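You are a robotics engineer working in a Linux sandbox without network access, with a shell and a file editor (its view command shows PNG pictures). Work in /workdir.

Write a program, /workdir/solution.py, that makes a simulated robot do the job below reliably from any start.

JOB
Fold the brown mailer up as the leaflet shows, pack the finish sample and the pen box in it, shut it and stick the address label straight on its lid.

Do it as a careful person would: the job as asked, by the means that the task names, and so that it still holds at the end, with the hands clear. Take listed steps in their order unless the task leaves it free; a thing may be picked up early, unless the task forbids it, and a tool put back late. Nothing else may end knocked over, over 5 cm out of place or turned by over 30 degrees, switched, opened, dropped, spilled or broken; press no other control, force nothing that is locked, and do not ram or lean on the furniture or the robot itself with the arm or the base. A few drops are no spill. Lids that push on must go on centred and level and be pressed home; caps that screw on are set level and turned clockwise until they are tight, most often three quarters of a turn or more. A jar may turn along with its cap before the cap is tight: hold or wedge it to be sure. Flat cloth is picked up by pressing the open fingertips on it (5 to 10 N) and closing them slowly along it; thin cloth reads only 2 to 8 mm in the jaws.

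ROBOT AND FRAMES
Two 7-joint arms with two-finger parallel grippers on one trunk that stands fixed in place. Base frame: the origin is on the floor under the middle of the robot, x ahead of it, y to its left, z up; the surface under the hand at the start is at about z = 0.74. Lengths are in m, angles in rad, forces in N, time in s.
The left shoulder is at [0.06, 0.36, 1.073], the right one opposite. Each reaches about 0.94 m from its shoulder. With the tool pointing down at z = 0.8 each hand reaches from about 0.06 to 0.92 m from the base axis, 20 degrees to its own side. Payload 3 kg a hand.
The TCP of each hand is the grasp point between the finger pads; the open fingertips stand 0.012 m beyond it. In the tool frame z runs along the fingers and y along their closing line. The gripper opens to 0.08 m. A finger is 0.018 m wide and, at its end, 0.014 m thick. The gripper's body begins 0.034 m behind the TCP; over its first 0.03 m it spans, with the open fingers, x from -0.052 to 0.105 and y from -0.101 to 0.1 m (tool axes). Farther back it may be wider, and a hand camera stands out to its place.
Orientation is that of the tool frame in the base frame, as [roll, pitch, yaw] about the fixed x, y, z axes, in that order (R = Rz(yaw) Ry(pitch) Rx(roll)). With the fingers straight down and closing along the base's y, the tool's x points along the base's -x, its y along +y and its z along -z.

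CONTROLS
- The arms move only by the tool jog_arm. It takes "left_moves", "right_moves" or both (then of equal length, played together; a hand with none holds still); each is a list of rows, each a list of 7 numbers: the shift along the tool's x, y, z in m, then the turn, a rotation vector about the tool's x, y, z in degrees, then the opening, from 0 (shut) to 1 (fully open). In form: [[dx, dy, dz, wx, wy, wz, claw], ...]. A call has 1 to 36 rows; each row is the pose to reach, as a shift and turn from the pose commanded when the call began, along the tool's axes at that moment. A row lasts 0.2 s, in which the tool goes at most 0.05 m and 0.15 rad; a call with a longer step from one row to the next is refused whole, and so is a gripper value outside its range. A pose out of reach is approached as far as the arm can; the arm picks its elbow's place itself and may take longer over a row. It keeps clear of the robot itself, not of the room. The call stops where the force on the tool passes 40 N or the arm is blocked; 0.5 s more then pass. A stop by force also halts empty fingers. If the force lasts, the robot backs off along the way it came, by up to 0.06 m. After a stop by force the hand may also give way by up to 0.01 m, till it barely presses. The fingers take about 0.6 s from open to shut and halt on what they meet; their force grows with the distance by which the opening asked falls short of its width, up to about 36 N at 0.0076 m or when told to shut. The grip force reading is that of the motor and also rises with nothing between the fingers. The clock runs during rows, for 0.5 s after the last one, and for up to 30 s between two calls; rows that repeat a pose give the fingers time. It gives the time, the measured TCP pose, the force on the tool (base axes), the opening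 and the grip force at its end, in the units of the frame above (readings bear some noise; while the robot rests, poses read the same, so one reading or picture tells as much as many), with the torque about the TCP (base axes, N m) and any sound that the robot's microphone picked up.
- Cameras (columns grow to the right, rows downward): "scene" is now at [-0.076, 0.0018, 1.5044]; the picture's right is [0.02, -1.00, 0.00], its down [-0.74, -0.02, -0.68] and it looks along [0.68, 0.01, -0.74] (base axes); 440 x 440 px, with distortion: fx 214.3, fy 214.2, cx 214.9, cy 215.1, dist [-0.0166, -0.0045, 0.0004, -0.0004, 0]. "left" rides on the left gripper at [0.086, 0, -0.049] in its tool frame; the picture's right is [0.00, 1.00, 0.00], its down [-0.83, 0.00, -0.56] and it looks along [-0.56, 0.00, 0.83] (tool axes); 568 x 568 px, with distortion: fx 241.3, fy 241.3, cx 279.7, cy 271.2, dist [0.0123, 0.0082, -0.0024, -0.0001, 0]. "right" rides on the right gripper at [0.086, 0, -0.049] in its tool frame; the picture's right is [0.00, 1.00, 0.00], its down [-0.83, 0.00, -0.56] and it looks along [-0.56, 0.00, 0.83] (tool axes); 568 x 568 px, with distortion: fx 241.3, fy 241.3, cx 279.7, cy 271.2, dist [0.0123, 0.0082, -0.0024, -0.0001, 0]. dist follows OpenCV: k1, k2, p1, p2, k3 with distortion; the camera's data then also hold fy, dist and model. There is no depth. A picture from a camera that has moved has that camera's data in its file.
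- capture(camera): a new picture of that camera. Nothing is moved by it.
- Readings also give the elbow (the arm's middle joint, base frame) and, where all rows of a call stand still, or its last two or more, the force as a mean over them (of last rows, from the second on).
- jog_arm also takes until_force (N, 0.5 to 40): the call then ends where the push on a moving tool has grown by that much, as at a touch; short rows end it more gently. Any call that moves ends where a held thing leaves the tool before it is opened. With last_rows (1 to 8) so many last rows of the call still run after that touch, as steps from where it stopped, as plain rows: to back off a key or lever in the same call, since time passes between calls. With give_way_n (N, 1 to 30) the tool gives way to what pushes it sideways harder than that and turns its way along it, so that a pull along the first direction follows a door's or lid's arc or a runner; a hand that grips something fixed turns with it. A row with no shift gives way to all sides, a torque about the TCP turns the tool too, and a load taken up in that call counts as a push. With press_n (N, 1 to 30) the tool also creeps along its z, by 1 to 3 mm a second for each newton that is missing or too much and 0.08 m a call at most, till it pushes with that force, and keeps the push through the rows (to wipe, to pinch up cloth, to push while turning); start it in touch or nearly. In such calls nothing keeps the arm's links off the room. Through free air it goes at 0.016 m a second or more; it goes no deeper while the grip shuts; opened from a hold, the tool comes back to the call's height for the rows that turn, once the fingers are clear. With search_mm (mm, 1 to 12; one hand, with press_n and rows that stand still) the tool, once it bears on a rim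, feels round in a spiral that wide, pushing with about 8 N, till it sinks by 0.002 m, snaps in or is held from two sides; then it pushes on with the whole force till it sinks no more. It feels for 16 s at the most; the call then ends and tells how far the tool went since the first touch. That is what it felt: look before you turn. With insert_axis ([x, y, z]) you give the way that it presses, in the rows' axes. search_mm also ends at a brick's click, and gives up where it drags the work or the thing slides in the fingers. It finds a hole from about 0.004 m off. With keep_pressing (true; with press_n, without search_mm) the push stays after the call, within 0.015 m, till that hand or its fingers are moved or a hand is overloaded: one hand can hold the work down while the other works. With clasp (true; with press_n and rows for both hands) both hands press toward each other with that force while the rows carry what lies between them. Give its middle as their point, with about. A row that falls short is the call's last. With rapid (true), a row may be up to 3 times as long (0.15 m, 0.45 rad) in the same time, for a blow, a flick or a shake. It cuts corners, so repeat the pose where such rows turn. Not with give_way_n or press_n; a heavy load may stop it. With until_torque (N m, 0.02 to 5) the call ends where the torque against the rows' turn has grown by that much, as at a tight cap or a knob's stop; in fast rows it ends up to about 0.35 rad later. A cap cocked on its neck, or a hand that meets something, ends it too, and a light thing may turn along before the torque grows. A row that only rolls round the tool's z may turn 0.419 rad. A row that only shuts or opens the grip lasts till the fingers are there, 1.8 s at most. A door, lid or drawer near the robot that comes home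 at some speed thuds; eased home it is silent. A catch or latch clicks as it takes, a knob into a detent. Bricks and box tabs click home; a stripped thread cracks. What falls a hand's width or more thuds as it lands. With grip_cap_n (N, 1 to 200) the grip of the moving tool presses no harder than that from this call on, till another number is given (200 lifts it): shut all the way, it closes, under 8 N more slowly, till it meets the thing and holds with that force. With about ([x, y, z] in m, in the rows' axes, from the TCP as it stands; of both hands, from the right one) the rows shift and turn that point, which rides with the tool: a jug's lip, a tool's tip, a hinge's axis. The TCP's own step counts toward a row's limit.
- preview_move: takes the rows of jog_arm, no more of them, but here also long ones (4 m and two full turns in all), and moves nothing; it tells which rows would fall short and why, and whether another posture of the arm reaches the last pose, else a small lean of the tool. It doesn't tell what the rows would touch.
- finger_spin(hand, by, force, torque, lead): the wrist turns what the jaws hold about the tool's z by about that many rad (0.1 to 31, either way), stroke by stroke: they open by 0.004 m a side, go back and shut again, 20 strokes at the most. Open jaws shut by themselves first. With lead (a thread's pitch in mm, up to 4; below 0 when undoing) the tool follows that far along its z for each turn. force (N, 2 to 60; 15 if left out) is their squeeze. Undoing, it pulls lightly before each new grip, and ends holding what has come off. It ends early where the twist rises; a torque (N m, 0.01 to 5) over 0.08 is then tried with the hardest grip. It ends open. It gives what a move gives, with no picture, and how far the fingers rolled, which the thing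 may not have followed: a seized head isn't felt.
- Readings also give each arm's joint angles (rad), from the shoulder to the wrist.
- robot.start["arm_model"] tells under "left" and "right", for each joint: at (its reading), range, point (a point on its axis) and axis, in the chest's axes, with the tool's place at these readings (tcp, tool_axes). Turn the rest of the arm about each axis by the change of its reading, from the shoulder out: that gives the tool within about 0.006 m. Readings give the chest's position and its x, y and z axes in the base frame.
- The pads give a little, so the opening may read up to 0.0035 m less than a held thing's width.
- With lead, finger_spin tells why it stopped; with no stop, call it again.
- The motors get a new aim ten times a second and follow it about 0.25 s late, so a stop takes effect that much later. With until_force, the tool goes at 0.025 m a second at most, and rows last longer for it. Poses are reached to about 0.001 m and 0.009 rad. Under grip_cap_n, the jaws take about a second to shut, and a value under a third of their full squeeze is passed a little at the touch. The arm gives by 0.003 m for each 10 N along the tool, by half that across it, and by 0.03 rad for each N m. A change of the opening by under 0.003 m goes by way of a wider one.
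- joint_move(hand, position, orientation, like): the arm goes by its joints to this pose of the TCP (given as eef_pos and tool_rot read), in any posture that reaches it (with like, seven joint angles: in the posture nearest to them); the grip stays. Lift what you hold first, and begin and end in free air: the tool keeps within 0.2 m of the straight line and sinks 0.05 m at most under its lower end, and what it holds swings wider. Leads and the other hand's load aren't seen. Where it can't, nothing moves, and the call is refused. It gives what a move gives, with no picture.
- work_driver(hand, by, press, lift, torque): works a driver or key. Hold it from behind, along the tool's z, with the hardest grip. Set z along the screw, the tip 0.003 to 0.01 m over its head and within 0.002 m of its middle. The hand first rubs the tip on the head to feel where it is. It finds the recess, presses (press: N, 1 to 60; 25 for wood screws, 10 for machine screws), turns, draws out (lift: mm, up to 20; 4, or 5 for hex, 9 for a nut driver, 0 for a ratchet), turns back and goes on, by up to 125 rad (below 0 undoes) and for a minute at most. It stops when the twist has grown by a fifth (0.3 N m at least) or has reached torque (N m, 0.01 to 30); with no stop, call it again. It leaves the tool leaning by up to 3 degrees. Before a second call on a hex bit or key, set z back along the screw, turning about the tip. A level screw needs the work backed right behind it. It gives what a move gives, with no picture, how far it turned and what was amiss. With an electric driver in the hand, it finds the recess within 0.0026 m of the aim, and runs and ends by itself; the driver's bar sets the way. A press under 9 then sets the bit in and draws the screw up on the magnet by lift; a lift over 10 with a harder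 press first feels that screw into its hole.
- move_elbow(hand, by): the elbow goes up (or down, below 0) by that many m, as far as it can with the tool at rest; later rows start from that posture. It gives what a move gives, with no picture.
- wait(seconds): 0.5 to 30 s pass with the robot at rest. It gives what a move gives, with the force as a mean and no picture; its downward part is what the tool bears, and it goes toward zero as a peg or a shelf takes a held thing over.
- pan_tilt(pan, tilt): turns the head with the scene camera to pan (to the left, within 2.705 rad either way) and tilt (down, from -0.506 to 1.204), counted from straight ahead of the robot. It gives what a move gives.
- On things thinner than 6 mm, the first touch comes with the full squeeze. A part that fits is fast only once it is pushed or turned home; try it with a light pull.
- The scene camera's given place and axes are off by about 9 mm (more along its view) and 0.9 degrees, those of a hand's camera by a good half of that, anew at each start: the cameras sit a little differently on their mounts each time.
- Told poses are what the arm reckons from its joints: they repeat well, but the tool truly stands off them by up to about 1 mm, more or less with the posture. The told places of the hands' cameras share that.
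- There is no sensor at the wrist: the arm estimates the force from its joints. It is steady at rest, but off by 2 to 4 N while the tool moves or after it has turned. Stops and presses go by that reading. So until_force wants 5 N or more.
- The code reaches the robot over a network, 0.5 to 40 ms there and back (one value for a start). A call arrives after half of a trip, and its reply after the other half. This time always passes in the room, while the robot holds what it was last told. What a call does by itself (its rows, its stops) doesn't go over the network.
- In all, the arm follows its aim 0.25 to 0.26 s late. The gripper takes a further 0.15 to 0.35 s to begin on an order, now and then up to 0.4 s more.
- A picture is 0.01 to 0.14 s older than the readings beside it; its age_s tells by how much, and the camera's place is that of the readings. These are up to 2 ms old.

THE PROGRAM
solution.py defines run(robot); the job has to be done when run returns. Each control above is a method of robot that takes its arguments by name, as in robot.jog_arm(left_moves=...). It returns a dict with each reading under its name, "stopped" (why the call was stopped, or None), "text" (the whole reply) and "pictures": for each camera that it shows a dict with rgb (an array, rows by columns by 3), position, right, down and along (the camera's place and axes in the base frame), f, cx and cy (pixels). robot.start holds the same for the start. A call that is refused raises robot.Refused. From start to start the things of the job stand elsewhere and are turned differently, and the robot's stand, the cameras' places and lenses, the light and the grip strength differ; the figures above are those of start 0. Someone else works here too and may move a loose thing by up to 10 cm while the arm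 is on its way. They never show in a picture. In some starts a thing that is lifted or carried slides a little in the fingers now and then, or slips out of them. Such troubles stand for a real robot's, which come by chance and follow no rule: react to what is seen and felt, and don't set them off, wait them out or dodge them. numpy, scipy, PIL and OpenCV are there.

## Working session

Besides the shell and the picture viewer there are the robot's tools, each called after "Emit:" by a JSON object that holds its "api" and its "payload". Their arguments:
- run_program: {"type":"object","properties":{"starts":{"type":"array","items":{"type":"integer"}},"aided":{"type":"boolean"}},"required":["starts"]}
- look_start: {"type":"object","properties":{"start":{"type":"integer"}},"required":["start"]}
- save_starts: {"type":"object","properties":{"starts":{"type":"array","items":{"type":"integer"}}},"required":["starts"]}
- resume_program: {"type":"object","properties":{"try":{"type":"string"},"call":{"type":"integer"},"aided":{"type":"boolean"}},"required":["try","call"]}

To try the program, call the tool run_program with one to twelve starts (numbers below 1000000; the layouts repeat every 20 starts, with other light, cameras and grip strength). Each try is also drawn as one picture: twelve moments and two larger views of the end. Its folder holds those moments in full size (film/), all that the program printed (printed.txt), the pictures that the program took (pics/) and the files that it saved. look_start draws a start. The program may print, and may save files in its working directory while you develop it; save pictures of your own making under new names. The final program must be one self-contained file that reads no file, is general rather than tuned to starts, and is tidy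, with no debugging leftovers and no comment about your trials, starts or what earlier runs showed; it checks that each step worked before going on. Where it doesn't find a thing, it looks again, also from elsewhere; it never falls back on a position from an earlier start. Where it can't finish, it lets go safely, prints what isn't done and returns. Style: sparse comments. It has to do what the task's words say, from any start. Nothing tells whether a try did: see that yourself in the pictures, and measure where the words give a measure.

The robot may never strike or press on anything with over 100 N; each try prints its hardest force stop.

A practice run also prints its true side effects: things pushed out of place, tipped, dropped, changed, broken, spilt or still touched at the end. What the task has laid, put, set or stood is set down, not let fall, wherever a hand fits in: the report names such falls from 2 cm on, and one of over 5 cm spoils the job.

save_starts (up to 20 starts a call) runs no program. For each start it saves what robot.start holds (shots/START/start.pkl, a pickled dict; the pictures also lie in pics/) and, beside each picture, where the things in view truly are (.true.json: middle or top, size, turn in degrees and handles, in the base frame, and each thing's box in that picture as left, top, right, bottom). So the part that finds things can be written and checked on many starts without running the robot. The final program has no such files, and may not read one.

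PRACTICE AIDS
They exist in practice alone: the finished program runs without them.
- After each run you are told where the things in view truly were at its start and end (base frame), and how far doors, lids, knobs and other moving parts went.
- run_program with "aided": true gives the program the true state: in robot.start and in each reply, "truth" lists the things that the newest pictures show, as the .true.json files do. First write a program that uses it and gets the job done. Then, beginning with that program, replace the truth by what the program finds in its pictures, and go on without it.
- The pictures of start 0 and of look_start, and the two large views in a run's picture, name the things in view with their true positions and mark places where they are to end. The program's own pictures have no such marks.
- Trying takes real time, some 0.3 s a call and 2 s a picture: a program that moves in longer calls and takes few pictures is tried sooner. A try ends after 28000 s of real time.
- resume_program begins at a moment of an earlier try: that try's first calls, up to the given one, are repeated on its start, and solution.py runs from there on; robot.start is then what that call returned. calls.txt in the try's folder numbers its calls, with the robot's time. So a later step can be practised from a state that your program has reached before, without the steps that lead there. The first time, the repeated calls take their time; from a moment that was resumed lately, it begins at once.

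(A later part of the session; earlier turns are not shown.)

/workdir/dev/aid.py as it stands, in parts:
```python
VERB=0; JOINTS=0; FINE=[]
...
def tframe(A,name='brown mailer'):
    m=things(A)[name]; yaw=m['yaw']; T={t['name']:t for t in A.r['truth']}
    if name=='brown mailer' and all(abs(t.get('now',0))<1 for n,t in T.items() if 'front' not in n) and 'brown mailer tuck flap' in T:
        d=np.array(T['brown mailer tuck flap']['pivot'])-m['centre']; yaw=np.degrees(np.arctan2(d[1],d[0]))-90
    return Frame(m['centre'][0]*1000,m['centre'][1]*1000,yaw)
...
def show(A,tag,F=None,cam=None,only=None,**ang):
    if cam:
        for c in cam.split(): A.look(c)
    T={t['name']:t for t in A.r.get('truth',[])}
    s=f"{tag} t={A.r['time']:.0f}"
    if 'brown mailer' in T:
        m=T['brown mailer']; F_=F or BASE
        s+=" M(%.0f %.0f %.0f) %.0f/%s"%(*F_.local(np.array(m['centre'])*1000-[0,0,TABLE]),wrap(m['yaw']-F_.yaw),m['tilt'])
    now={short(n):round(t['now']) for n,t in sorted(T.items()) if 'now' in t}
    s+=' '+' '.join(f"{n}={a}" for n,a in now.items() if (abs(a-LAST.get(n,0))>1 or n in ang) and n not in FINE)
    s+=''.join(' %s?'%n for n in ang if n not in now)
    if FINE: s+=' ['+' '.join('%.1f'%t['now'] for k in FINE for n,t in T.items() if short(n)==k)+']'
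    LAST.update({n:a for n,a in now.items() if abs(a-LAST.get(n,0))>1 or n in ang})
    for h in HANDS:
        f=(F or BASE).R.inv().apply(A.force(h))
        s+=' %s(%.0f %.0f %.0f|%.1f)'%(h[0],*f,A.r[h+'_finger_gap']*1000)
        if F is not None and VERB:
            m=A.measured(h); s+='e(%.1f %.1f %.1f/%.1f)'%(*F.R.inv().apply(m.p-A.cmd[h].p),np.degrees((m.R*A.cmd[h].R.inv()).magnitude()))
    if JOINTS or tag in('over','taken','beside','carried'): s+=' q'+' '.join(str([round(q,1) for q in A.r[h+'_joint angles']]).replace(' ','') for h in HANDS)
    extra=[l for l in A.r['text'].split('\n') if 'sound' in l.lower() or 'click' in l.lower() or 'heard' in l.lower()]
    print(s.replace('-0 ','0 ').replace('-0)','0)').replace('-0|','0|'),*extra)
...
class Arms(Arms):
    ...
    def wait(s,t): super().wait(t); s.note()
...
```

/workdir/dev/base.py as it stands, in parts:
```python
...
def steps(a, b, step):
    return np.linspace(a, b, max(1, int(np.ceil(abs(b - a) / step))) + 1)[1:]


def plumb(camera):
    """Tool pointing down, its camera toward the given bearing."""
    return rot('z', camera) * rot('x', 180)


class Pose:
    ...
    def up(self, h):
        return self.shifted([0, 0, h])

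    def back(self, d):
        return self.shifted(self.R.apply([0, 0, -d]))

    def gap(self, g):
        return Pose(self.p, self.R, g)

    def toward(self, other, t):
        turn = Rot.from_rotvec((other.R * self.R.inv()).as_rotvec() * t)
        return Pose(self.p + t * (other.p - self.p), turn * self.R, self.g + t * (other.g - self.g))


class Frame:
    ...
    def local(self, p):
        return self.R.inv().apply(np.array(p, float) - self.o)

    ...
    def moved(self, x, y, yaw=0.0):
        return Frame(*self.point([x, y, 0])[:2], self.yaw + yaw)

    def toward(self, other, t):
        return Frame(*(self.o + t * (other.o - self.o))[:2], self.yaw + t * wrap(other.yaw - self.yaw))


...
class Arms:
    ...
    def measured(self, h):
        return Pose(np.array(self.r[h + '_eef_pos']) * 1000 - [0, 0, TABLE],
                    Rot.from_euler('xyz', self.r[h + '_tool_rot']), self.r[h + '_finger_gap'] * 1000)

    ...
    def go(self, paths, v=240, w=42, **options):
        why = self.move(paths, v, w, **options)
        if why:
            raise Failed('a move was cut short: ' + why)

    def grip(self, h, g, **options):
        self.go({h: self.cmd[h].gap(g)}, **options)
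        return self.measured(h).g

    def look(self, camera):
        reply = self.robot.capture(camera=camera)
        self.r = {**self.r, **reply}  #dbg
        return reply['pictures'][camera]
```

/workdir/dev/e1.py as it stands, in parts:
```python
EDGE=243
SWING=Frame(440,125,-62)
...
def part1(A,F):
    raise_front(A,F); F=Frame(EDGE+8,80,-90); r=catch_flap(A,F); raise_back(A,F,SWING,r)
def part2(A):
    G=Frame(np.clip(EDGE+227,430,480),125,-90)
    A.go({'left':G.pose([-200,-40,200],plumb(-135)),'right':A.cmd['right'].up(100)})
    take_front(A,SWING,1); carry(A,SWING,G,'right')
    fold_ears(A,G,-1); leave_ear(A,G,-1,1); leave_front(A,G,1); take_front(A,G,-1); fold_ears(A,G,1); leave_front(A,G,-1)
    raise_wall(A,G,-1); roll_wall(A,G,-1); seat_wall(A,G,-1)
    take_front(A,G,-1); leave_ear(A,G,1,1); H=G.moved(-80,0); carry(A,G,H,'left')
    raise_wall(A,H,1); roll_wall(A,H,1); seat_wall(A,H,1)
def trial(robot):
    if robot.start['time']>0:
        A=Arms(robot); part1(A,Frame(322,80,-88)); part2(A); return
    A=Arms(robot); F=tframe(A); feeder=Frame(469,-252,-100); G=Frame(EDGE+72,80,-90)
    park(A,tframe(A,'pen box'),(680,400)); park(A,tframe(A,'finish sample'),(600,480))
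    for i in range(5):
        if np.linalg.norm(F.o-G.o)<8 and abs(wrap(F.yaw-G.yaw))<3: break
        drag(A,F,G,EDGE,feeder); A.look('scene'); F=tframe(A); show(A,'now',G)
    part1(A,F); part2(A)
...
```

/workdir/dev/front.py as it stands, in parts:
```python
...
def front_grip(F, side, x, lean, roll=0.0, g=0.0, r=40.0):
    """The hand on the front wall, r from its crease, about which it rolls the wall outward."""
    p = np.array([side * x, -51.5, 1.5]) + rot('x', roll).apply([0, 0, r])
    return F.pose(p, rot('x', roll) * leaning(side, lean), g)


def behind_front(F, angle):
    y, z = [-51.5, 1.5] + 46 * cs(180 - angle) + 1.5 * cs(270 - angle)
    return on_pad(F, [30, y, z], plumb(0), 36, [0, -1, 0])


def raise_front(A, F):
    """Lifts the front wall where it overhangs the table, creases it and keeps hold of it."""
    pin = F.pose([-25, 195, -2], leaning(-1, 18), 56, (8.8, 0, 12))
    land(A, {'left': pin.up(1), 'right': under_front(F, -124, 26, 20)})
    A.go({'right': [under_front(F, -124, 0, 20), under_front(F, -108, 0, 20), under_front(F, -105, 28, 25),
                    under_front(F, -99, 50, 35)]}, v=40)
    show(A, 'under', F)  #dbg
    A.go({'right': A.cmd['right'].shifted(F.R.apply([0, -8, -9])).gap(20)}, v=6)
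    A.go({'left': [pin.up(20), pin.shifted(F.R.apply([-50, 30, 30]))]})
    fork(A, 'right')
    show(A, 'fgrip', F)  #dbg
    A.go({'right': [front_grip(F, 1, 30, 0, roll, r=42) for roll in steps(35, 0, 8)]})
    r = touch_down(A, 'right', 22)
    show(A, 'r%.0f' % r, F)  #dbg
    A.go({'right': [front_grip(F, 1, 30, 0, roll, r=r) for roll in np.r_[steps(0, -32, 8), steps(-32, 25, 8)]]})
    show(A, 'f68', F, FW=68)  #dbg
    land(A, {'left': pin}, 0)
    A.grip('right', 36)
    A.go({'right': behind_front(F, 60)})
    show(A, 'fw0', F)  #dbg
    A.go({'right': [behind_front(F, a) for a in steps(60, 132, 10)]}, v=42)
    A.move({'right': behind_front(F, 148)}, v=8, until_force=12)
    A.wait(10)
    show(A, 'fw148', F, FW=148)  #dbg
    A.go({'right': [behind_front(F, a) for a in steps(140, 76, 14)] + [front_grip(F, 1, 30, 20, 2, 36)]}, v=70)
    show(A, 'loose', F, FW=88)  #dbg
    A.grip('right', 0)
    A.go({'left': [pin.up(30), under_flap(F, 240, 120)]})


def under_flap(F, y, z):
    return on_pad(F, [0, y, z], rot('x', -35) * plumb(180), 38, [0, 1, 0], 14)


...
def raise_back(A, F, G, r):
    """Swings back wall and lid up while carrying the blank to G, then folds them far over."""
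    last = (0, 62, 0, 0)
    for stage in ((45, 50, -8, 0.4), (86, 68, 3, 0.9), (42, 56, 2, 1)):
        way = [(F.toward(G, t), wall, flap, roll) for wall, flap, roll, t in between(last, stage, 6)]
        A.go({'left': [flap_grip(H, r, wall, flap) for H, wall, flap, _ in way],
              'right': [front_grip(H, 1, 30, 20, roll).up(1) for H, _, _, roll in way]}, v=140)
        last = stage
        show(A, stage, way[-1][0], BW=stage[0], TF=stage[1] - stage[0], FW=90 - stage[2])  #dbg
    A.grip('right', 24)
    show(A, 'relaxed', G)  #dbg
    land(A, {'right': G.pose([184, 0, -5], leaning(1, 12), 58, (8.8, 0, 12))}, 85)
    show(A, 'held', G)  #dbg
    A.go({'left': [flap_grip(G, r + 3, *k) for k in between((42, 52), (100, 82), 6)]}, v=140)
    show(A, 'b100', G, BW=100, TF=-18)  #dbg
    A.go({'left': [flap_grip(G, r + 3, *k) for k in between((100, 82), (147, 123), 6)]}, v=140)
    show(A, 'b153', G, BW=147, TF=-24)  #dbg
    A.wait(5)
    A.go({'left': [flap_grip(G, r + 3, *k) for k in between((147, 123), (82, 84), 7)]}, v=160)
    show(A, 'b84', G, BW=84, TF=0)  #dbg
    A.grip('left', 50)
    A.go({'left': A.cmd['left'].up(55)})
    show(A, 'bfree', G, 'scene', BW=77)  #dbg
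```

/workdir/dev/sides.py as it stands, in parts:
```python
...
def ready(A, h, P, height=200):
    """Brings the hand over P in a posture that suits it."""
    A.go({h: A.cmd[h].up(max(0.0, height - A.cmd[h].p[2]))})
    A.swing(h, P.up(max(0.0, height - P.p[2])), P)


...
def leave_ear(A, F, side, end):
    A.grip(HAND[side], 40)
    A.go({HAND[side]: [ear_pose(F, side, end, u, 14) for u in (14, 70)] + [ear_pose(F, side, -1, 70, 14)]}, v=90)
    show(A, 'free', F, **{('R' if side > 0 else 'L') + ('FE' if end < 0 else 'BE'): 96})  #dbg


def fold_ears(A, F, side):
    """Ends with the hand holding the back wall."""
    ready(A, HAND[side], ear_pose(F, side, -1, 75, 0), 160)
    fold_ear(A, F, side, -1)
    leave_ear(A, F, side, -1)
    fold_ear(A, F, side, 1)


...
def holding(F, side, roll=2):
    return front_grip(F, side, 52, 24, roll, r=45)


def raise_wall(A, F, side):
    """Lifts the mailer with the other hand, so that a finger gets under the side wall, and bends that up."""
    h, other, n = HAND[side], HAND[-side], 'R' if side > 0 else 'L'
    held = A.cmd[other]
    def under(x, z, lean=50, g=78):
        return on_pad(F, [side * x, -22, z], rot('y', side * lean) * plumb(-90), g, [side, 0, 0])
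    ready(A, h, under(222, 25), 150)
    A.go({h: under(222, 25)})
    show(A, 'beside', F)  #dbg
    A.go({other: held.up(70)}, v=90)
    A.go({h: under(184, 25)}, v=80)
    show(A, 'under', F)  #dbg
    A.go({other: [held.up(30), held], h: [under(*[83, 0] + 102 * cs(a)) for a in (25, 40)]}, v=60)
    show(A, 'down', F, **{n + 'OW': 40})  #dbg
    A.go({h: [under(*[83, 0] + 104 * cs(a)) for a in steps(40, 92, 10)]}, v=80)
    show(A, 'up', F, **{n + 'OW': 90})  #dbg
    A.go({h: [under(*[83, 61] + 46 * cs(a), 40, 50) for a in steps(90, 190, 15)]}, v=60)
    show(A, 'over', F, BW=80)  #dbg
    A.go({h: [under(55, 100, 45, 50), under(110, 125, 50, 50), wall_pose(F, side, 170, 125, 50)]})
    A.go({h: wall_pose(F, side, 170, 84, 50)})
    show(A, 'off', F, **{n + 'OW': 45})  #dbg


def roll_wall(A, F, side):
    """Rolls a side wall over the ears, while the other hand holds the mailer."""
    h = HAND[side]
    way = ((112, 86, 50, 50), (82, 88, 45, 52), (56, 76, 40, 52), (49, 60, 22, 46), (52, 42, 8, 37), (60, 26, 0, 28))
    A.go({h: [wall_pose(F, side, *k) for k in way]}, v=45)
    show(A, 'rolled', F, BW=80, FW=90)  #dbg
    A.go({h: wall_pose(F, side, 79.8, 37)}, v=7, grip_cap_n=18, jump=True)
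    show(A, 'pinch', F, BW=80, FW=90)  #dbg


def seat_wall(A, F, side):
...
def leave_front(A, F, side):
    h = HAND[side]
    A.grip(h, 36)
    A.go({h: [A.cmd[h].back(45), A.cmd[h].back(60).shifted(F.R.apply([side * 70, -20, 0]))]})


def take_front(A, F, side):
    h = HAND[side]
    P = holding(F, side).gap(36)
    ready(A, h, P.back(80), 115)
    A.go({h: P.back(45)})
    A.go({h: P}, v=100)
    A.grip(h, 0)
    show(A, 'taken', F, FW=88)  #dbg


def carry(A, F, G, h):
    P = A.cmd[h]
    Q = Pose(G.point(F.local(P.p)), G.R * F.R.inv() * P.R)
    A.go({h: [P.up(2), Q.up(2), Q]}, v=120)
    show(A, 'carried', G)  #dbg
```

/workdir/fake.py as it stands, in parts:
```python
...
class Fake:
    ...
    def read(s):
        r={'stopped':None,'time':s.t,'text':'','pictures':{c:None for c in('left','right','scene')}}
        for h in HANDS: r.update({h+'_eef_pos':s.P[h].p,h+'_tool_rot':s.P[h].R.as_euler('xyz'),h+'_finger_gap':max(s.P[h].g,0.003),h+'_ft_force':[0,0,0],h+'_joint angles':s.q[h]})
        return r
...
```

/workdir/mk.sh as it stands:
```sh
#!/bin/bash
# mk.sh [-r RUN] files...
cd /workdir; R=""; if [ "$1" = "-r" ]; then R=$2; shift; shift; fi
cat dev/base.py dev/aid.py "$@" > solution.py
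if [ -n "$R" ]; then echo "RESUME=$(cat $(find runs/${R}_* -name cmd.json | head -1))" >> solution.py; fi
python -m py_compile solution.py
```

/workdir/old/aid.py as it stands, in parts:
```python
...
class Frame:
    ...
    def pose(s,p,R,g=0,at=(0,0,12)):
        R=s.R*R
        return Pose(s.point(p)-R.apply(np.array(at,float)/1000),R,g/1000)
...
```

Emit:
{"api": "resume_program", "payload": {"try": "054_start16", "call": 109, "aided": true}}

```text
start 16: the program ran to its end; ended at 267 s after 11 calls; force stops 0; side effects: parcel front is still touched; parcel right side is still touched; parcel right inner is still touched; parcel right roll is still touched; picture: runs/058_start16/film.png
truly, at the start (base frame, m): brown mailer middle [0.455, 0.114, 0.741], turned -66.0 degrees; finish sample middle [0.369, 0.372, 0.748], turned 56.0 degrees; brown mailer inside top [0.458, 0.116, 0.743], turned -66.0 degrees; pen box middle [0.522, 0.359, 0.748], turned -124.0 degrees; address label middle [0.426, -0.245, 0.815], turned -100.0 degrees; leaflet middle [0.815, 0.008, 0.873], turned -94.0 degrees; brown mailer left lid wing middle [0.563, 0.265, 0.741], turned to 0.0 degrees (shut 90.0, open 0.0); brown mailer left back ear middle [0.485, 0.24, 0.741], turned to 0.0 degrees (shut 90.0, open 0.0); brown mailer right inner wall middle [0.528, -0.048, 0.741], turned to -0.0 degrees (shut 90.0, open 0.0); brown mailer left inner wall middle [0.382, 0.276, 0.741], turned to -0.0 degrees (shut 90.0, open 0.0); brown mailer right back ear middle [0.569, 0.053, 0.741], turned to 0.0 degrees (shut 90.0, open 0.0); brown mailer right wall top middle [0.514, -0.019, 0.741], turned to -0.0 degrees (shut 90.0, open 0.0); brown mailer right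 lid wing middle [0.64, 0.094, 0.741], turned to 0.0 degrees (shut 90.0, open 0.0); brown mailer left wall top middle [0.395, 0.247, 0.741], turned to -0.0 degrees (shut 90.0, open 0.0); brown mailer right outer wall middle [0.501, 0.011, 0.741], turned to -0.0 degrees (shut 90.0, open 0.0); brown mailer left outer wall middle [0.408, 0.217, 0.741], turned to -0.0 degrees (shut 90.0, open 0.0)
truly, at the end (base frame, m): brown mailer middle [0.471, 0.206, 0.742], turned -90.0 degrees; brown mailer inside top [0.475, 0.206, 0.743], turned -90.0 degrees; brown mailer right front ear middle [0.442, 0.126, 0.77], turned to 90.0 degrees (shut 90.0, open 0.0); brown mailer right outer wall middle [0.471, 0.123, 0.771], turned to 90.4 degrees (shut 90.0, open 0.0); brown mailer right inner wall middle [0.471, 0.13, 0.774], turned to 108.0 degrees (shut 90.0, open 0.0); brown mailer right wall top middle [0.471, 0.126, 0.802], turned to 69.6 degrees (shut 90.0, open 0.0); brown mailer right back ear middle [0.505, 0.126, 0.773], turned to 90.1 degrees (shut 90.0, open 0.0); brown mailer left front ear middle [0.419, 0.308, 0.771], turned to 0.0 degrees (shut 90.0, open 0.0); brown mailer front wall middle [0.419, 0.206, 0.771], turned to 89.1 degrees (shut 90.0, open 0.0); brown mailer left outer wall middle [0.47, 0.319, 0.743], turned to 0.7 degrees (shut 90.0, open 0.0); brown mailer back wall middle [0.527, 0.206, 0.771], turned to 81.1 degrees (shut 90.0, open 0.0); brown mailer right lid wing middle [0.534, 0.112, 0.85], turned to 0.7 degrees (shut 90.0, open 0.0); brown mailer left back ear middle [0.527, 0.309, 0.77], turned to -1.2 degrees (shut 90.0, open 0.0); brown mailer lid middle [0.533, 0.206, 0.85], turned to 6.9 degrees (shut 90.0, open 0.0); brown mailer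 tuck flap middle [0.536, 0.205, 0.926], turned to -0.6 degrees (shut 90.0, open 0.0); leaflet middle [0.815, 0.008, 0.873], turned -94.0 degrees
truly, parts that move: brown mailer left lid wing turns from 90 (shut) to 0 (open) degrees: 0 at the start, 0 to 0 on the way, 0 at the end; brown mailer left back ear turns from 90 (shut) to 0 (open) degrees: 0 at the start, -1.2 to 0 on the way, -1.2 at the end; brown mailer right inner wall turns from 90 (shut) to 0 (open) degrees: -0 at the start, -0 to 120.4 on the way, 108 at the end; brown mailer left inner wall turns from 90 (shut) to 0 (open) degrees: -0 at the start, -0 to -0 on the way, -0 at the end; brown mailer right back ear turns from 90 (shut) to 0 (open) degrees: 0 at the start, 0 to 90.5 on the way, 90.1 at the end; brown mailer right wall top turns from 90 (shut) to 0 (open) degrees: -0 at the start, -0 to 69.6 on the way, 69.6 at the end; brown mailer right lid wing turns from 90 (shut) to 0 (open) degrees: 0 at the start, 0 to 0.7 on the way, 0.7 at the end; brown mailer left wall top turns from 90 (shut) to 0 (open) degrees: -0 at the start, -0 to -0 on the way, -0 at the end
0 z36.3 f21 t=257 M(0 -5 3) 0/0 L=7 RBE=90 RFE=90 [89.2 79.0 90.2 62.9 116.7] l(0 -2 3|2.6) r(2 -1 -6|8.9)
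g z37.4 f6 t=258 M(0 -5 2) 0/1  [88.9 79.3 90.4 57.9 120.4] l(1 -3 2|2.6) r(-1 0 -4|9.2)
20 z20.3 f1 t=261 M(0 -4 2) 0/1  [88.9 79.4 90.4 58.0 119.8] l(1 -3 0|2.6) r(-1 -1 -2|11.6)
14 z18.9 f1 t=262 M(-1 -4 2) 0/0  [89.2 79.6 90.3 58.8 118.8] l(-1 -3 0|2.6) r(1 -1 6|11.6)
10 z18.5 f1 t=263 M(-1 -4 2) 0/0  [89.2 79.8 90.4 62.7 114.5] l(-1 -3 -1|2.6) r(3 -3 13|11.6)
7 z18.3 f0 t=264 M(-1 -4 2) 0/0  [89.2 80.1 90.5 64.1 112.8] l(-2 -2 0|2.6) r(4 -4 18|11.6)
still z18.0 f1 t=265 M(-1 -4 2) 0/0  [89.1 80.6 90.4 67.5 110.4] l(-1 -1 -2|2.6) r(3 -4 18|10.9)
4 z17.6 f2 t=266 M(-1 -4 2) 0/0  [89.1 80.9 90.4 69.6 108.0] l(-2 -2 -2|2.6) r(5 -7 25|11.2)
still z17.6 f2 t=267 M(-1 -4 2) 0/0  [89.1 81.1 90.4 69.6 108.0] l(-2 -1 -2|2.6) r(5 -7 26|11.2)
['left_mean force', 'right_mean force']
```

```bash
cd /workdir
python - <<'E'
s=open('dev/front.py').read()
a=s.index("    A.go({'right': [front_grip(F, 1, 30, 0, roll, r=r) for roll in np.r_")
b=s.index("def under_flap")
s=s[:a]+"""    A.go({'right': [front_grip(F, 1, 30, 0, roll, r=r) for roll in steps(0, -32, 8)]})
    A.wait(8)
    show(A, 'f122', F, FW=122)  #dbg
    A.go({'right': [front_grip(F, 1, 30, 0, roll, r=r) for roll in steps(-32, 14, 8)]})
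    A.grip('right', 24)
    A.go({'right': front_grip(F, 1, 30, 20, 14, 24), 'left': under_flap(F, 240, 120)})
    show(A, 'loose', F, FW=68)  #dbg
    A.grip('right', 0)


"""+s[b:]
a=s.index("def behind_front"); b=s.index("def raise_front")
s=s[:a]+s[b:]
s=s.replace("A.grip('right', 24)\n    show(A, 'relaxed'","A.go({'right': front_grip(G, 1, 30, 20, 18)})\n    A.grip('right', 30)\n    show(A, 'relaxed'")
s=s.replace("(147, 123)","(151, 125)").replace("A.wait(5)","A.wait(10)")
open('dev/front.py','w').write(s)
s=open('dev/sides.py').read()
s=s.replace("""    A.go({other: held.up(70)}, v=90)
""","""    lifted = Pose(held.p, Rot.from_rotvec(F.R.apply([0, -5 * side, 0]), degrees=True) * held.R).up(32)
    A.go({other: lifted}, v=50)
""").replace("[held.up(30), held]","[lifted.toward(held, 0.5), held]")
s=s.replace("""    P = holding(F, side).gap(36)
    ready(A, h, P.back(80), 115)
    A.go({h: P.back(45)})
    A.go({h: P}, v=100)
    A.grip(h, 0)
""","""    P = holding(F, side, roll).gap(44)
    ready(A, h, P.back(80), 115)
    A.go({h: P.back(45)})
    A.go({h: P}, v=100)
    A.grip(h, 0)
    A.go({h: holding(F, side)})
""").replace("def take_front(A, F, side):","def take_front(A, F, side, roll=3):")
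s=s.replace("grip_cap_n=18","grip_cap_n=12")
open('dev/sides.py','w').write(s)
s=open('dev/e1.py').read()
a=s.index("def part2"); b=s.index("def trial")
s=s[:a]+"""def locate(A,F):
    if 'truth' not in A.r: return F
    if not any(t['name']=='brown mailer' for t in A.r['truth']): A.look('scene')
    T=tframe(A); d=F.local(T.o); print('located %.1f %.1f'%(d[0],d[1])); return F.moved(d[0],d[1])
def part2(A):
    G=Frame(np.clip(EDGE+227,430,480),125,-90)
    A.go({'left':G.pose([-200,-40,200],plumb(-135)),'right':A.cmd['right'].up(100)})
    F=locate(A,SWING); take_front(A,F,1,18); carry(A,F,G,'right'); G=locate(A,G)
    fold_ears(A,G,-1); leave_ear(A,G,-1,1); G=locate(A,G)
    raise_wall(A,G,-1); G=locate(A,G); roll_wall(A,G,-1); leave_front(A,G,1); fold_ears(A,G,1); seat_wall(A,G,-1)
    G=locate(A,G); take_front(A,G,-1); leave_ear(A,G,1,1); H=G.moved(-80,0); carry(A,G,H,'left'); H=locate(A,H)
    raise_wall(A,H,1); H=locate(A,H); roll_wall(A,H,1); seat_wall(A,H,1)
"""+s[b:]
s=s.replace("A=Arms(robot); part1(A,Frame(322","global VERB; VERB=1; A=Arms(robot); part1(A,Frame(322")
open('dev/e1.py','w').write(s)
s=open('dev/aid.py').read()
s=s.replace("""            m=A.measured(h); s+='e(%.1f %.1f %.1f/%.1f)'%(*F.R.inv().apply(m.p-A.cmd[h].p),np.degrees((m.R*A.cmd[h].R.inv()).magnitude()))""","""            m=A.measured(h); e=(*F.R.inv().apply(m.p-A.cmd[h].p),np.degrees((m.R*A.cmd[h].R.inv()).magnitude()))
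            if np.abs(e).max()>1.5: s+='e(%.0f %.0f %.0f/%.0f)'%e""").replace("if JOINTS or tag in('over','taken','beside','carried'):","if JOINTS:")
open('dev/aid.py','w').write(s)
E
./mk.sh -r 047 dev/drag.py dev/front.py dev/sides.py dev/e1.py && python fake.py 243 469 0 -q 2>&1 | cut -c1-130 | grep -v "^\(pinch\|in\|half\|z2\|seated\|rolled\|over\|off\|up\|free\)"
```

```text
under t=9 n=33 r.fin+/table=-1@22 [ 0.14  0.58  0.37  2.33  0.57  0.15 -1.69] [ 0.85  0.33  0.4   2.49 -1.46  0.7   0.98]
tipped t=31 n=9 r.tip+/FW=-8@8 r.fin+/FW=-1@8 [ 0.36  0.59  0.12  1.81  0.21  1.31 -1.21] [ 0.46  0.46  0.62  2.5  -2.17  0.27  1.
shut t=36 n=4 r.tip+/FW=-7@0 r.fin+/FW=-5@0 [ 0.37  0.66  0.12  1.9   0.22  1.14 -1.23] [ 0.38  0.49  0.56  2.46 -2.01  0.03  1.28
flap t=40 n=5 r.fin+/FW=5@4 [ 0.39  0.6   0.14  2.03  0.19  0.95 -1.2 ] [ 0.36  0.5   0.57  2.46 -2.    0.04  1.27]
relaxed t=47 n=3 r.tip-/FW=-3@2 r.fin-/FW=0@2 [ 0.14  0.58  0.01  1.74  0.34  1.33 -1.1 ] [ 0.06  0.72  0.58  2.21 -1.66  0.01  0.
b153 t=57 n=9 l.fin+/TF=-5@8 [ 0.47  0.1   0.45  2.65 -1.22  0.7   0.92] [-0.31  0.95  0.82  2.05 -0.89  0.57 -0.98]
b84 t=69 n=10 l.fin-/TF=1@9 [ 0.31  0.06  0.09  2.36  0.11  0.78 -0.76] [-0.31  0.95  0.82  2.05 -0.89  0.57 -0.98]
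taken t=79 n=27 r.tip-/FW=-9@25 r.fin-/FW=-1@25 [ 0.13 -0.34 -0.04  2.78 -0.02  0.7  -0.68] [ 0.91  0.48 -0.08  2.22  1.05  0.48 -
behind t=133 n=24 l.body/LIW=-6@0 l.tip-/LFE=-5@0 l.fin-/LFE=4@0 l.body/r.sbox=5@0 [ 0.72  0.3  -0.26  2.63  0.34  0.23  0.13] [0.
behind t=143 n=6 l.body/LIW=-6@0 l.tip-/LFE=-5@0 l.fin-/LFE=4@0 [ 0.72  0.3  -0.26  2.63  0.34  0.23  0.13] [ 0.46  0.75 -0.02  1.
taken t=161 n=22 r.tip+/BW=-8@0 r.tip+/RBE=-8@0 r.fin+/BW=-1@0 r.fin+/RBE=-1@0 r.body/RLW=3@0 r.cam/RLW=3@0 [ 0.43  0.24  0.06  2.
carried t=167 n=6 l.fin+/LIW=6@5 [ 0.32  0.19 -0.05  2.7   1.35  0.41 -2.61] [0.43 0.47 0.16 2.45 1.98 0.76 0.22]
beside t=172 n=20 l.fin+/LIW=6@0 [ 0.32  0.19 -0.05  2.7   1.35  0.41 -2.61] [ 0.61  0.45  0.02  2.32  1.85  0.7  -1.1 ]
down t=176 n=5 l.fin+/LIW=6@4 [ 0.31  0.19 -0.05  2.7   1.35  0.41 -2.61] [ 0.67  0.41  0.08  2.24  1.82  0.6  -0.94]
total 196
```

Emit:
{"api": "resume_program", "payload": {"try": "047_start16", "call": 21, "aided": true}}

```text
start 16: the program ran to its end; ended at 109 s after 39 calls; force stops 0; side effects: parcel front is still touched; parcel flap is still touched; picture: runs/059_start16/film.png
truly, at the start (base frame, m): brown mailer middle [0.455, 0.114, 0.741], turned -66.0 degrees; finish sample middle [0.369, 0.372, 0.748], turned 56.0 degrees; brown mailer inside top [0.458, 0.116, 0.743], turned -66.0 degrees; pen box middle [0.522, 0.359, 0.748], turned -124.0 degrees; address label middle [0.426, -0.245, 0.815], turned -100.0 degrees; leaflet middle [0.815, 0.008, 0.873], turned -94.0 degrees; brown mailer left lid wing middle [0.563, 0.265, 0.741], turned to 0.0 degrees (shut 90.0, open 0.0); brown mailer left back ear middle [0.485, 0.24, 0.741], turned to 0.0 degrees (shut 90.0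, open 0.0); brown mailer right inner wall middle [0.528, -0.048, 0.741], turned to -0.0 degrees (shut 90.0, open 0.0); brown mailer left inner wall middle [0.382, 0.276, 0.741], turned to -0.0 degrees (shut 90.0, open 0.0); brown mailer right back ear middle [0.569, 0.053, 0.741], turned to 0.0 degrees (shut 90.0, open 0.0); brown mailer right wall top middle [0.514, -0.019, 0.741], turned to -0.0 degrees (shut 90.0, open 0.0); brown mailer right lid wing middle [0.64, 0.094, 0.741], turned to 0.0 degrees (shut 90.0, open 0.0); brown mailer left wall top middle [0.395, 0.247, 0.741], turned to -0.0 degrees (shut 90.0, open 0.0); brown mailer right outer wall middle [0.501, 0.011, 0.741], turned to -0.0 degrees (shut 90.0, open 0.0); brown mailer left outer wall middle [0.408, 0.217, 0.741], turned to -0.0 degrees (shut 90.0, open 0.0)
truly, at the end (base frame, m): brown mailer middle [0.429, 0.122, 0.743], turned -63.0 degrees; finish sample middle [0.6, 0.481, 0.748], turned 56.0 degrees; brown mailer inside top [0.432, 0.124, 0.744], turned -63.0 degrees; pen box middle [0.68, 0.401, 0.748], turned -124.0 degrees; address label middle [0.426, -0.245, 0.815], turned -100.0 degrees; brown mailer tuck flap middle [0.563, 0.191, 0.9], turned to 2.4 degrees (shut 90.0, open 0.0); brown mailer front wall middle [0.382, 0.098, 0.771], turned to 88.6 degrees (shut 90.0, open 0.0); brown mailer right front ear middle [0.429, 0.007, 0.77], turned to 0.3 degrees (shut 90.0, open 0.0); brown mailer lid middle [0.529, 0.173, 0.835], turned to 4.2 degrees (shut 90.0, open 0.0); brown mailer right outer wall middle [0.48, 0.022, 0.743], turned to 0.9 degrees (shut 90.0, open 0.0); brown mailer left lid wing middle [0.486, 0.256, 0.835], turned to 0.3 degrees (shut 90.0, open 0.0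); brown mailer right lid wing middle [0.571, 0.09, 0.835], turned to 0.6 degrees (shut 90.0, open 0.0); brown mailer back wall middle [0.49, 0.154, 0.768], turned to 52.8 degrees (shut 90.0, open 0.0); brown mailer right wall top middle [0.495, -0.008, 0.744], turned to 0.4 degrees (shut 90.0, open 0.0); brown mailer left front ear middle [0.335, 0.189, 0.77], turned to 0.0 degrees (shut 90.0, open 0.0); brown mailer right inner wall middle [0.51, -0.036, 0.745], turned to -0.0 degrees (shut 90.0, open 0.0)
truly, parts that move: brown mailer left lid wing turns from 90 (shut) to 0 (open) degrees: 0 at the start, 0 to 0.3 on the way, 0.3 at the end; brown mailer left back ear turns from 90 (shut) to 0 (open) degrees: 0 at the start, 0 to 0.2 on the way, 0.2 at the end; brown mailer right inner wall turns from 90 (shut) to 0 (open) degrees: -0 at the start, -0 to -0 on the way, -0 at the end; brown mailer left inner wall turns from 90 (shut) to 0 (open) degrees: -0 at the start, -0 to -0 on the way, -0 at the end; brown mailer right back ear turns from 90 (shut) to 0 (open) degrees: 0 at the start, 0 to 0.7 on the way, 0.7 at the end; brown mailer right wall top turns from 90 (shut) to 0 (open) degrees: -0 at the start, -0 to 0.5 on the way, 0.4 at the end; brown mailer right lid wing turns from 90 (shut) to 0 (open) degrees: 0 at the start, 0 to 0.7 on the way, 0.6 at the end; brown mailer left wall top turns from 90 (shut) to 0 (open) degrees: -0 at the start, -0 to 0.7 on the way, 0.7 at the end
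under t=48 M(0 4 23) 0/15 BW=7 FW=2 L=8 l(-1 1 8|55.8)e(0 1 4/0) r(2 -4 4|55.1)
fgrip t=60 M(1 -8 12) 0/9 FW=44 L=2 l(1 2 0|55.8) r(0 1 4|2.3)
STOP 64.4 stopped in row 10 (right hand): the force on the tool changed by as much as was asked; the [] []
r32 t=64 M(1 1 2) 0/0 BW=0 FW=89 L=0 l(-1 1 -2|55.8) r(-1 0 2|2.3)
f122 t=74 M(1 2 2) 0/0 FW=121 l(0 0 0|55.8) r(1 -1 1|2.3)
loose t=79 M(0 10 2) 0/0 FW=71 l(0 3 -3|38.0) r(1 1 1|24.4)
tipped t=82 M(0 -1 3) 0/15 FW=93 l(1 3 -2|38.0) r(-1 0 3|2.6)
in t=85 M(1 -2 3) 0/14 BW=-4 L=-3 l(3 5 1|38.0) r(-1 -1 4|2.6)
shut t=96 M(0 7 1) 0/0 BW=1 FW=70 L=7 TF=46 l(1 4 -1|2.6) r(0 -1 0|59.7)
STOP 100.8 stopped in row 12 (left hand): the force on the tool changed by as much as was asked; the  [] []
r23 t=101 M(0 0 2) 0/0 L=0 TF=89 l(-1 -1 1|2.6) r(0 -2 1|59.7)
flap t=104 M(0 1 2) 0/0 FW=89 TF=61 l(0 -3 2|2.6) r(0 1 0|2.6)
(45, 50, -8, 0.4) t=106 M(0 -6 8) 1/7 BW=24 FW=108 L=14 ROW=2 TF=7 l(-3 4 3|2.6)e(-1 2 2/1) r(1 -7 0|2.6)e(0 -3 -1/1)
(86, 68, 3, 0.9) t=108 M(0 -2 2) 1/0 BW=80 FW=88 L=9 TF=-19 l(-1 0 1|2.6) r(-1 -3 1|2.6)
STOP 109.2 None ['row 5 (row 5: joint 5, 6 at its end (1 is at the shoulder); short by 0.004 m and 0.017 rad)'] [[0.548, 0.813, 0.243, 1.651, -2.864, -0.572, 1.574]]
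FAILED a move was cut short: out of reach
```

```bash
cd /workdir && cat kin.py; cat fake.py
```

```text
import pickle,numpy as np,mujoco,cv2
from scipy.spatial.transform import Rotation as Rot
from scipy.spatial import ConvexHull
S=pickle.load(open('/workdir/shots/0/start.pkl','rb')); AM=S['arm_model']; CH=np.array([0,0,1.073])
def rv(a,t):
    K=np.array([[0,-a[2],a[1]],[a[2],0,-a[0]],[-a[1],a[0],0]]); return np.eye(3)+np.sin(t)*K+(1-np.cos(t))*K@K
class Arm:
    def __init__(s,h):
        m=AM[h]; s.h=h; s.at=np.array(m['at']); s.rng=np.array(m['range']); s.pt=np.array(m['point'])+CH
        s.ax=np.array(m['axis']); s.ax/=np.linalg.norm(s.ax,axis=1)[:,None]; s.tcp=np.array(m['tcp'])+CH; s.R=Rot.from_matrix(np.array(m['tool_axes']).T).as_matrix()
    def fk(s,q):
        R=np.eye(3);t=np.zeros(3);P=[];A=[]
        for i in range(7):
            P.append(R@s.pt[i]+t);A.append(R@s.ax[i]); Q=rv(s.ax[i],q[i]-s.at[i]); t=t+R@(s.pt[i]-Q@s.pt[i]); R=R@Q
        return R@s.tcp+t,R@s.R,np.array(P),np.array(A)
    def ik(s,p,R,q,it=25,null=0.03):
        q=q.copy(); mid=s.rng.mean(1); half=(s.rng[:,1]-s.rng[:,0])/2
        for k in range(it):
            t,Q,P,A=s.fk(q); e=np.r_[p-t,0.3*Rot.from_matrix(R@Q.T).as_rotvec()]
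            if k>2 and np.linalg.norm(e)<1e-4: break
            J=np.vstack([np.cross(A,t-P).T,0.3*A.T]); w=np.ones(7)
            for _ in range(2):
                Jw=J*w; Ji=Jw.T@np.linalg.inv(Jw@Jw.T+1e-4*np.eye(6)); d=Ji@e
                if k<2: d+=w*((np.eye(7)-Ji@Jw)@(-null*3*((q-mid)/half)**5))
                w=((q+d>=s.rng[:,0])&(q+d<=s.rng[:,1]))*w
            q=np.clip(q+d*min(1,0.3/max(abs(d).max(),1e-9)),*s.rng.T)
        return q,np.linalg.norm(e)
ARM={h:Arm(h) for h in('left','right')}
def box(x,y,z): return np.array([[a,b,c] for a in x for b in y for c in z],float)
def cyl(r,z,n=12): return np.array([[r*np.cos(a),r*np.sin(a),c] for a in np.arange(n)*2*np.pi/n for c in z])
cam=box((-12,12),(-12,12),(-22,2))@np.array([[-.83,0,-.56],[0,1,0],[-.56,0,.83]])+[83,0,-51]
HAND={'body':np.vstack([box((-17,17),(-92,92),[-34]),box((-20,20),(-101,101),[-46]),box((-26,26),(-101,101),[-85]),box((-31,31),(-40,40),[-90]),box((-22,22),(-97,97),[-108])]),
 'sbox':box((-52,-29),(-16,16),(-85,-41)),'cam':cam,'stalk':np.vstack([box([28],(-5,5),(-98,-86)),box([82],(-5,5),(-78,-66))]),
 'l7':cyl(44,(-100,-160)),'pilot':box((-22,22),(-90,90),(-145,-108)),'l6':cyl(50,(-155,-262))}
FING={'tip':box((-8.8,8.8),(0,13.8),(-6,12)),'fin':np.vstack([box((-9,9),(8,14),[-6]),box((-10.5,10.5),(10,26),(-24,-35))])}
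def mir(p): return [(-x,y) for x,y in p]
ear=[(80,54),(123,54),(127,57),(127,93),(102,107.5),(80,109)]
wing=[(72,114),(79,114.5),(92,122),(104,133),(114,146),(122.5,158),(122.5,187),(72,205)]
def rc(a,b,c,d): return [(a,c),(b,c),(b,d),(a,d)]
PAN={'B':(None,rc(-83,83,-51.5,51.5),None,None),'FW':('B',rc(-80,80,-110,-51.5),(0,-51.5),(-1,0)),'BW':('B',rc(-80,80,51.5,110.7),(0,51.5),(1,0)),
 'L':('BW',rc(-72,72,110.7,210.2),(0,110.7),(1,0)),'TF':('L',[(-68,210.2),(68,210.2),(68,244),(62,257),(49,263),(-49,263),(-62,257),(-68,244)],(0,210.2),(1,0))}
for n,s in(('R',1),('L',-1)):
    f=(lambda p:p) if s>0 else mir
    PAN[n+'LW']=('L',f(wing),(72*s,0),(0,-s)); PAN[n+'BE']=('BW',f(ear),(80*s,0),(0,-s)); PAN[n+'FE']=('FW',f([(x,-y) for x,y in ear]),(80*s,0),(0,-s))
    PAN[n+'OW']=('B',f(rc(83.2,142.3,-53,53)),(83.2*s,0),(0,-s)); PAN[n+'WT']=(n+'OW',f(rc(142.3,149.1,-49,49)),(142.3*s,0),(0,-s))
    PAN[n+'IW']=(n+'WT',f([(149.1,-49),(206,-46),(206,46),(149.1,49)]),(149.1*s,0),(0,-s))
def panels(ang):
    T={}
    for n,(par,poly,pv,ax) in PAN.items():
        if par is None: T[n]=(np.eye(3),np.zeros(3)); continue
        R,t=T[par]; Q=rv([*ax,0],np.radians(ang.get(n,0))); p=np.array([*pv,1.5])/1000; T[n]=(R@Q,t+R@(p-Q@p))
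    return T
V={n:np.array([[x,y,z] for x,y in v[1] for z in(0,3)])/1000 for n,v in PAN.items()}
def sph(r): return np.vstack([cyl(r,[0],8),cyl(r*.7,[-.7*r,.7*r],8),[[0,0,r],[0,0,-r]]])
for h in 'lr':
    for n,v in HAND.items(): V[h+'.'+n]=v/1000
    for n,v in FING.items(): V[h+'.'+n+'+']=v/1000; V[h+'.'+n+'-']=v*[1,-1,1]/1000
    V[h+'.j6']=cyl(50,(-45,125))/1000; V[h+'.fore']=np.vstack([sph(60)+[0,0,60],sph(60)+[0,0,380]])/1000
V['table']=box((0.0,1.0),(-.7,.7),(.70,.74)); V['feeder']=box((-.06,.06),(-.059,.059),(0,.075))
V['leaflet']=np.vstack([box((-.21,.21),(-.096,.096),[0]),box((-.21,.21),[0.0],[.265])])
xml='<mujoco><asset>'+''.join(f'<mesh name="{n}" vertex="{" ".join(map(str,v.ravel()))}"/>' for n,v in V.items())+'</asset><worldbody>'+''.join(f'<body name="{n}" mocap="true"><geom name="{n}" type="mesh" mesh="{n}"/></body>' for n in V)+'</worldbody></mujoco>'
M=mujoco.MjModel.from_xml_string(xml); D=mujoco.MjData(M); ID={n:i for i,n in enumerate(V)}
HULL={n:ConvexHull(v) for n,v in V.items()}
def scene(F,ang,hands,q=None,extra={}):
    T={'table':(np.eye(3),np.zeros(3))}; FR=F.R.as_matrix()
    for n,(R,t) in panels(ang).items(): T[n]=(FR@R,FR@t+F.o)
    for n,(x,y,yaw) in extra.items(): T[n]=(rv([0,0,1],np.radians(yaw)),np.array([x,y,.74]))
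    for h,P in hands.items():
        R=P.R.as_matrix()
        for n in HAND: T[h[0]+'.'+n]=(R,P.p)
        for n in FING:
            T[h[0]+'.'+n+'+']=(R,P.p+R[:,1]*P.g/2); T[h[0]+'.'+n+'-']=(R,P.p-R[:,1]*P.g/2)
        if q and h in q:
            _,_,J,A=ARM[h].fk(q[h])
            al=lambda z:Rot.align_vectors([z],[[0,0,1]])[0].as_matrix()
            T[h[0]+'.j6']=(al(A[5]),J[5]); T[h[0]+'.fore']=(al(J[3]-J[5]),J[5])
    return T
def gaps(T,lim=0.012):
    for n,(R,t) in T.items():
        D.mocap_pos[ID[n]]=t; mujoco.mju_mat2Quat(D.mocap_quat[ID[n]],np.ascontiguousarray(R).ravel())
    mujoco.mj_kinematics(M,D); out={}
    for a in T:
        if a[1:2]!='.': continue
        for b in T:
            if b[:2]==a[:2] or (a[0]=='r' and b[:2]=='l.'): continue
            L=lim*(2.5 if b[1:2]=='.' else 1); i,j=ID[a],ID[b]
            if np.linalg.norm(D.geom_xpos[i]-D.geom_xpos[j])>M.geom_rbound[i]+M.geom_rbound[j]+L: continue
            d=mujoco.mj_geomDistance(M,D,i,j,L,None)
            if d<L-1e-6: out[a,b]=d*1000
    return out
def draw(T,c,az,el,scale=1000,size=400):
    d=-np.array([np.cos(np.radians(az))*np.cos(np.radians(el)),np.sin(np.radians(az))*np.cos(np.radians(el)),np.sin(np.radians(el))])
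    r=np.array([-np.sin(np.radians(az)),np.cos(np.radians(az)),0]); B=np.array([r,np.cross(d,r),d])
    im=np.full((size,size,3),255,np.uint8); Z=np.full((size,size),1e9); Y,X=np.mgrid[:size,:size]
    for n,(R,t) in T.items():
        col=np.array({'l.':(120,160,255),'r.':(130,220,130),'ta':(200,200,200),'fe':(70,70,90),'le':(240,240,220)}.get(n[:2],(230,170,90)))
        P=(V[n]@R.T+t-c)@B.T*scale+[size/2,size/2,0]
        for f,e in zip(HULL[n].simplices,HULL[n].equations):
            N=B@R@e[:3]
            if N[2]>-1e-3: continue
            lo=np.clip(P[f,:2].min(0).astype(int)-1,0,size); hi=np.clip(P[f,:2].max(0).astype(int)+2,0,size)
            if (hi<=lo).any(): continue
            sl=np.s_[lo[1]:hi[1],lo[0]:hi[0]]; m=np.zeros((hi-lo)[::-1],np.uint8); cv2.fillConvexPoly(m,np.round((P[f,:2]-lo)*16).astype(np.int32),1,8,4)
            z=np.clip(P[f[0],2]-(N[0]*(X[sl]-P[f[0],0])+N[1]*(Y[sl]-P[f[0],1]))/N[2],P[f,2].min(),P[f,2].max()); k=(m>0)&(z<Z[sl])
            Z[sl][k]=z[k]; im[sl][k]=col*(0.62+0.38*N@[-.4,-.6,-.69])
    return im
"""offline kinematic check: python fake.py x y yaw  (uses solution.py's dry(robot,F))"""
import sys
from kin import *
G={}; exec(open('solution.py').read(),G); Pose=G['Pose']; HANDS=G['HANDS']
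class MF:
    def __init__(s,F,z=0): s.R=F.R; s.o=F.o/1000+[0,0,.74+z/1000]; s.yaw=F.yaw
class Fake:
    class Refused(Exception): pass
    def __init__(s,q=None):
        s.q={h:(ARM[h].at.copy() if q is None else np.array(q[h])) for h in HANDS}; s.P={}; s.t=0; s.rows=[]; s.ang={}; s.extra={}; s.shots=[]
        for h in HANDS:
            t,R,_,_=ARM[h].fk(s.q[h]); s.P[h]=Pose(t,Rot.from_matrix(R),0.08)
        s.start={**S,**s.read()}
    def read(s):
        r={'stopped':None,'time':s.t,'text':'','pictures':{c:None for c in('left','right','scene')}}
        for h in HANDS: r.update({h+'_eef_pos':s.P[h].p,h+'_tool_rot':s.P[h].R.as_euler('xyz'),h+'_finger_gap':max(s.P[h].g,0.003),h+'_ft_force':[0,0,0],h+'_joint angles':s.q[h]})
        return r
    def jog_arm(s,**k):
        M={h:k[h+'_moves'] for h in HANDS if h+'_moves' in k}; P0=dict(s.P)
        for i in range(len(next(iter(M.values())))):
            err={}
            for h,m in M.items():
                r=m[i]; P=Pose(P0[h].p+P0[h].R.apply(r[:3]),P0[h].R*Rot.from_rotvec(r[3:6],degrees=True),r[6]*.08)
                s.q[h],err[h]=ARM[h].ik(P.p,P.R.as_matrix(),s.q[h]); s.P[h]=P
            s.rows.append((dict(s.P),dict(s.q),err)); s.t+=0.2
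        s.t+=0.5; return s.read()
    def joint_move(s,hand,position,orientation,like=None):
        h=hand; R=Rot.from_euler('xyz',orientation); q0=s.q[h]; q,e=ARM[h].ik(np.array(position),R.as_matrix(),q0 if like is None else np.array(like),it=100)
        for t in np.linspace(0,1,15):
            s.q[h]=q0+t*(q-q0); p,Q,_,_=ARM[h].fk(s.q[h]); s.P[h]=Pose(p,Rot.from_matrix(Q),s.P[h].g); s.rows.append((dict(s.P),dict(s.q),{h:e}))
        s.t+=3; return s.read()
    def wait(s,seconds): s.t+=seconds; return s.read()
    def capture(s,camera): return s.read()
def chainof(n): return [] if n is None else [n]+chainof(PAN[n][0])
def show(A,tag,F=None,cam=None,**ang):
    s=A.robot; moved={n for n,a in ang.items() if a!=s.ang.get(n,0)}; s.ang.update(ang); W={}; lim={}
    if F is not None and getattr(s,'F',None) is not None and F is not s.F or 'Z' in moved: moved.add('B')
    s.F=F=F or s.F
    for i,(P,q,err) in enumerate(s.rows):
        T=scene(MF(F,s.ang.get('Z',0)),s.ang,P,q,s.extra)
        for (a,b),d in gaps(T,0.006).items():
            if 'tip' in a and (b=='table' or b in PAN) and (d>-2.0 or b in moved or b in('table','B') or not any(s.ang.get(n,0) for n in chainof(b))): continue
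            if b in PAN and i<len(s.rows)-1 and moved&set(chainof(b)): continue
            if d<W.get((a,b),(99,))[0]: W[a,b]=(d,i)
        for h in err:
            m=np.minimum(q[h]-ARM[h].rng[:,0],ARM[h].rng[:,1]-q[h]); j=m.argmin()
            if err[h]>1e-3: lim[h]='%s UNREACH j%d %.3f@%d'%(h,j+1,err[h],i)
            elif m[j]<0.08 and h not in lim: lim[h]='%s near j%d'%(h,j+1)
    if W or lim or '-v' in sys.argv: print(f'{tag} t={s.t:.0f} n={len(s.rows)}',*lim.values(),*[f'{a}/{b}={d:.0f}@{i}' for (a,b),(d,i) in sorted(W.items(),key=lambda k:k[1])[:6]],*([s.q[h].round(2) for h in HANDS] if '-q' in sys.argv else []))
    if s.rows: s.shots.append((str(tag),T,F))
    s.rows=[]
G['show']=show
x,y,yaw=map(float,sys.argv[1:4]); R=Fake(); G['dry'](R,G['Frame'](x,y,yaw)); print('total',round(R.t))
if '-d' in sys.argv:
    want=sys.argv[sys.argv.index('-d')+1].split(','); ims=[]
    for tag,T,F in R.shots:
        if tag in want:
            c=F.point([0,0,70])/1000+[0,0,.74]; im=np.vstack([draw(T,c,F.yaw-90,15,800,360),draw(T,c,F.yaw,10,800,360),draw(T,c,F.yaw-90,88,800,360)]); cv2.putText(im,tag,(3,14),0,0.5,(0,0,0)); ims.append(im)
    cv2.imwrite('pics/a.png',np.hstack(ims)[...,::-1])
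```

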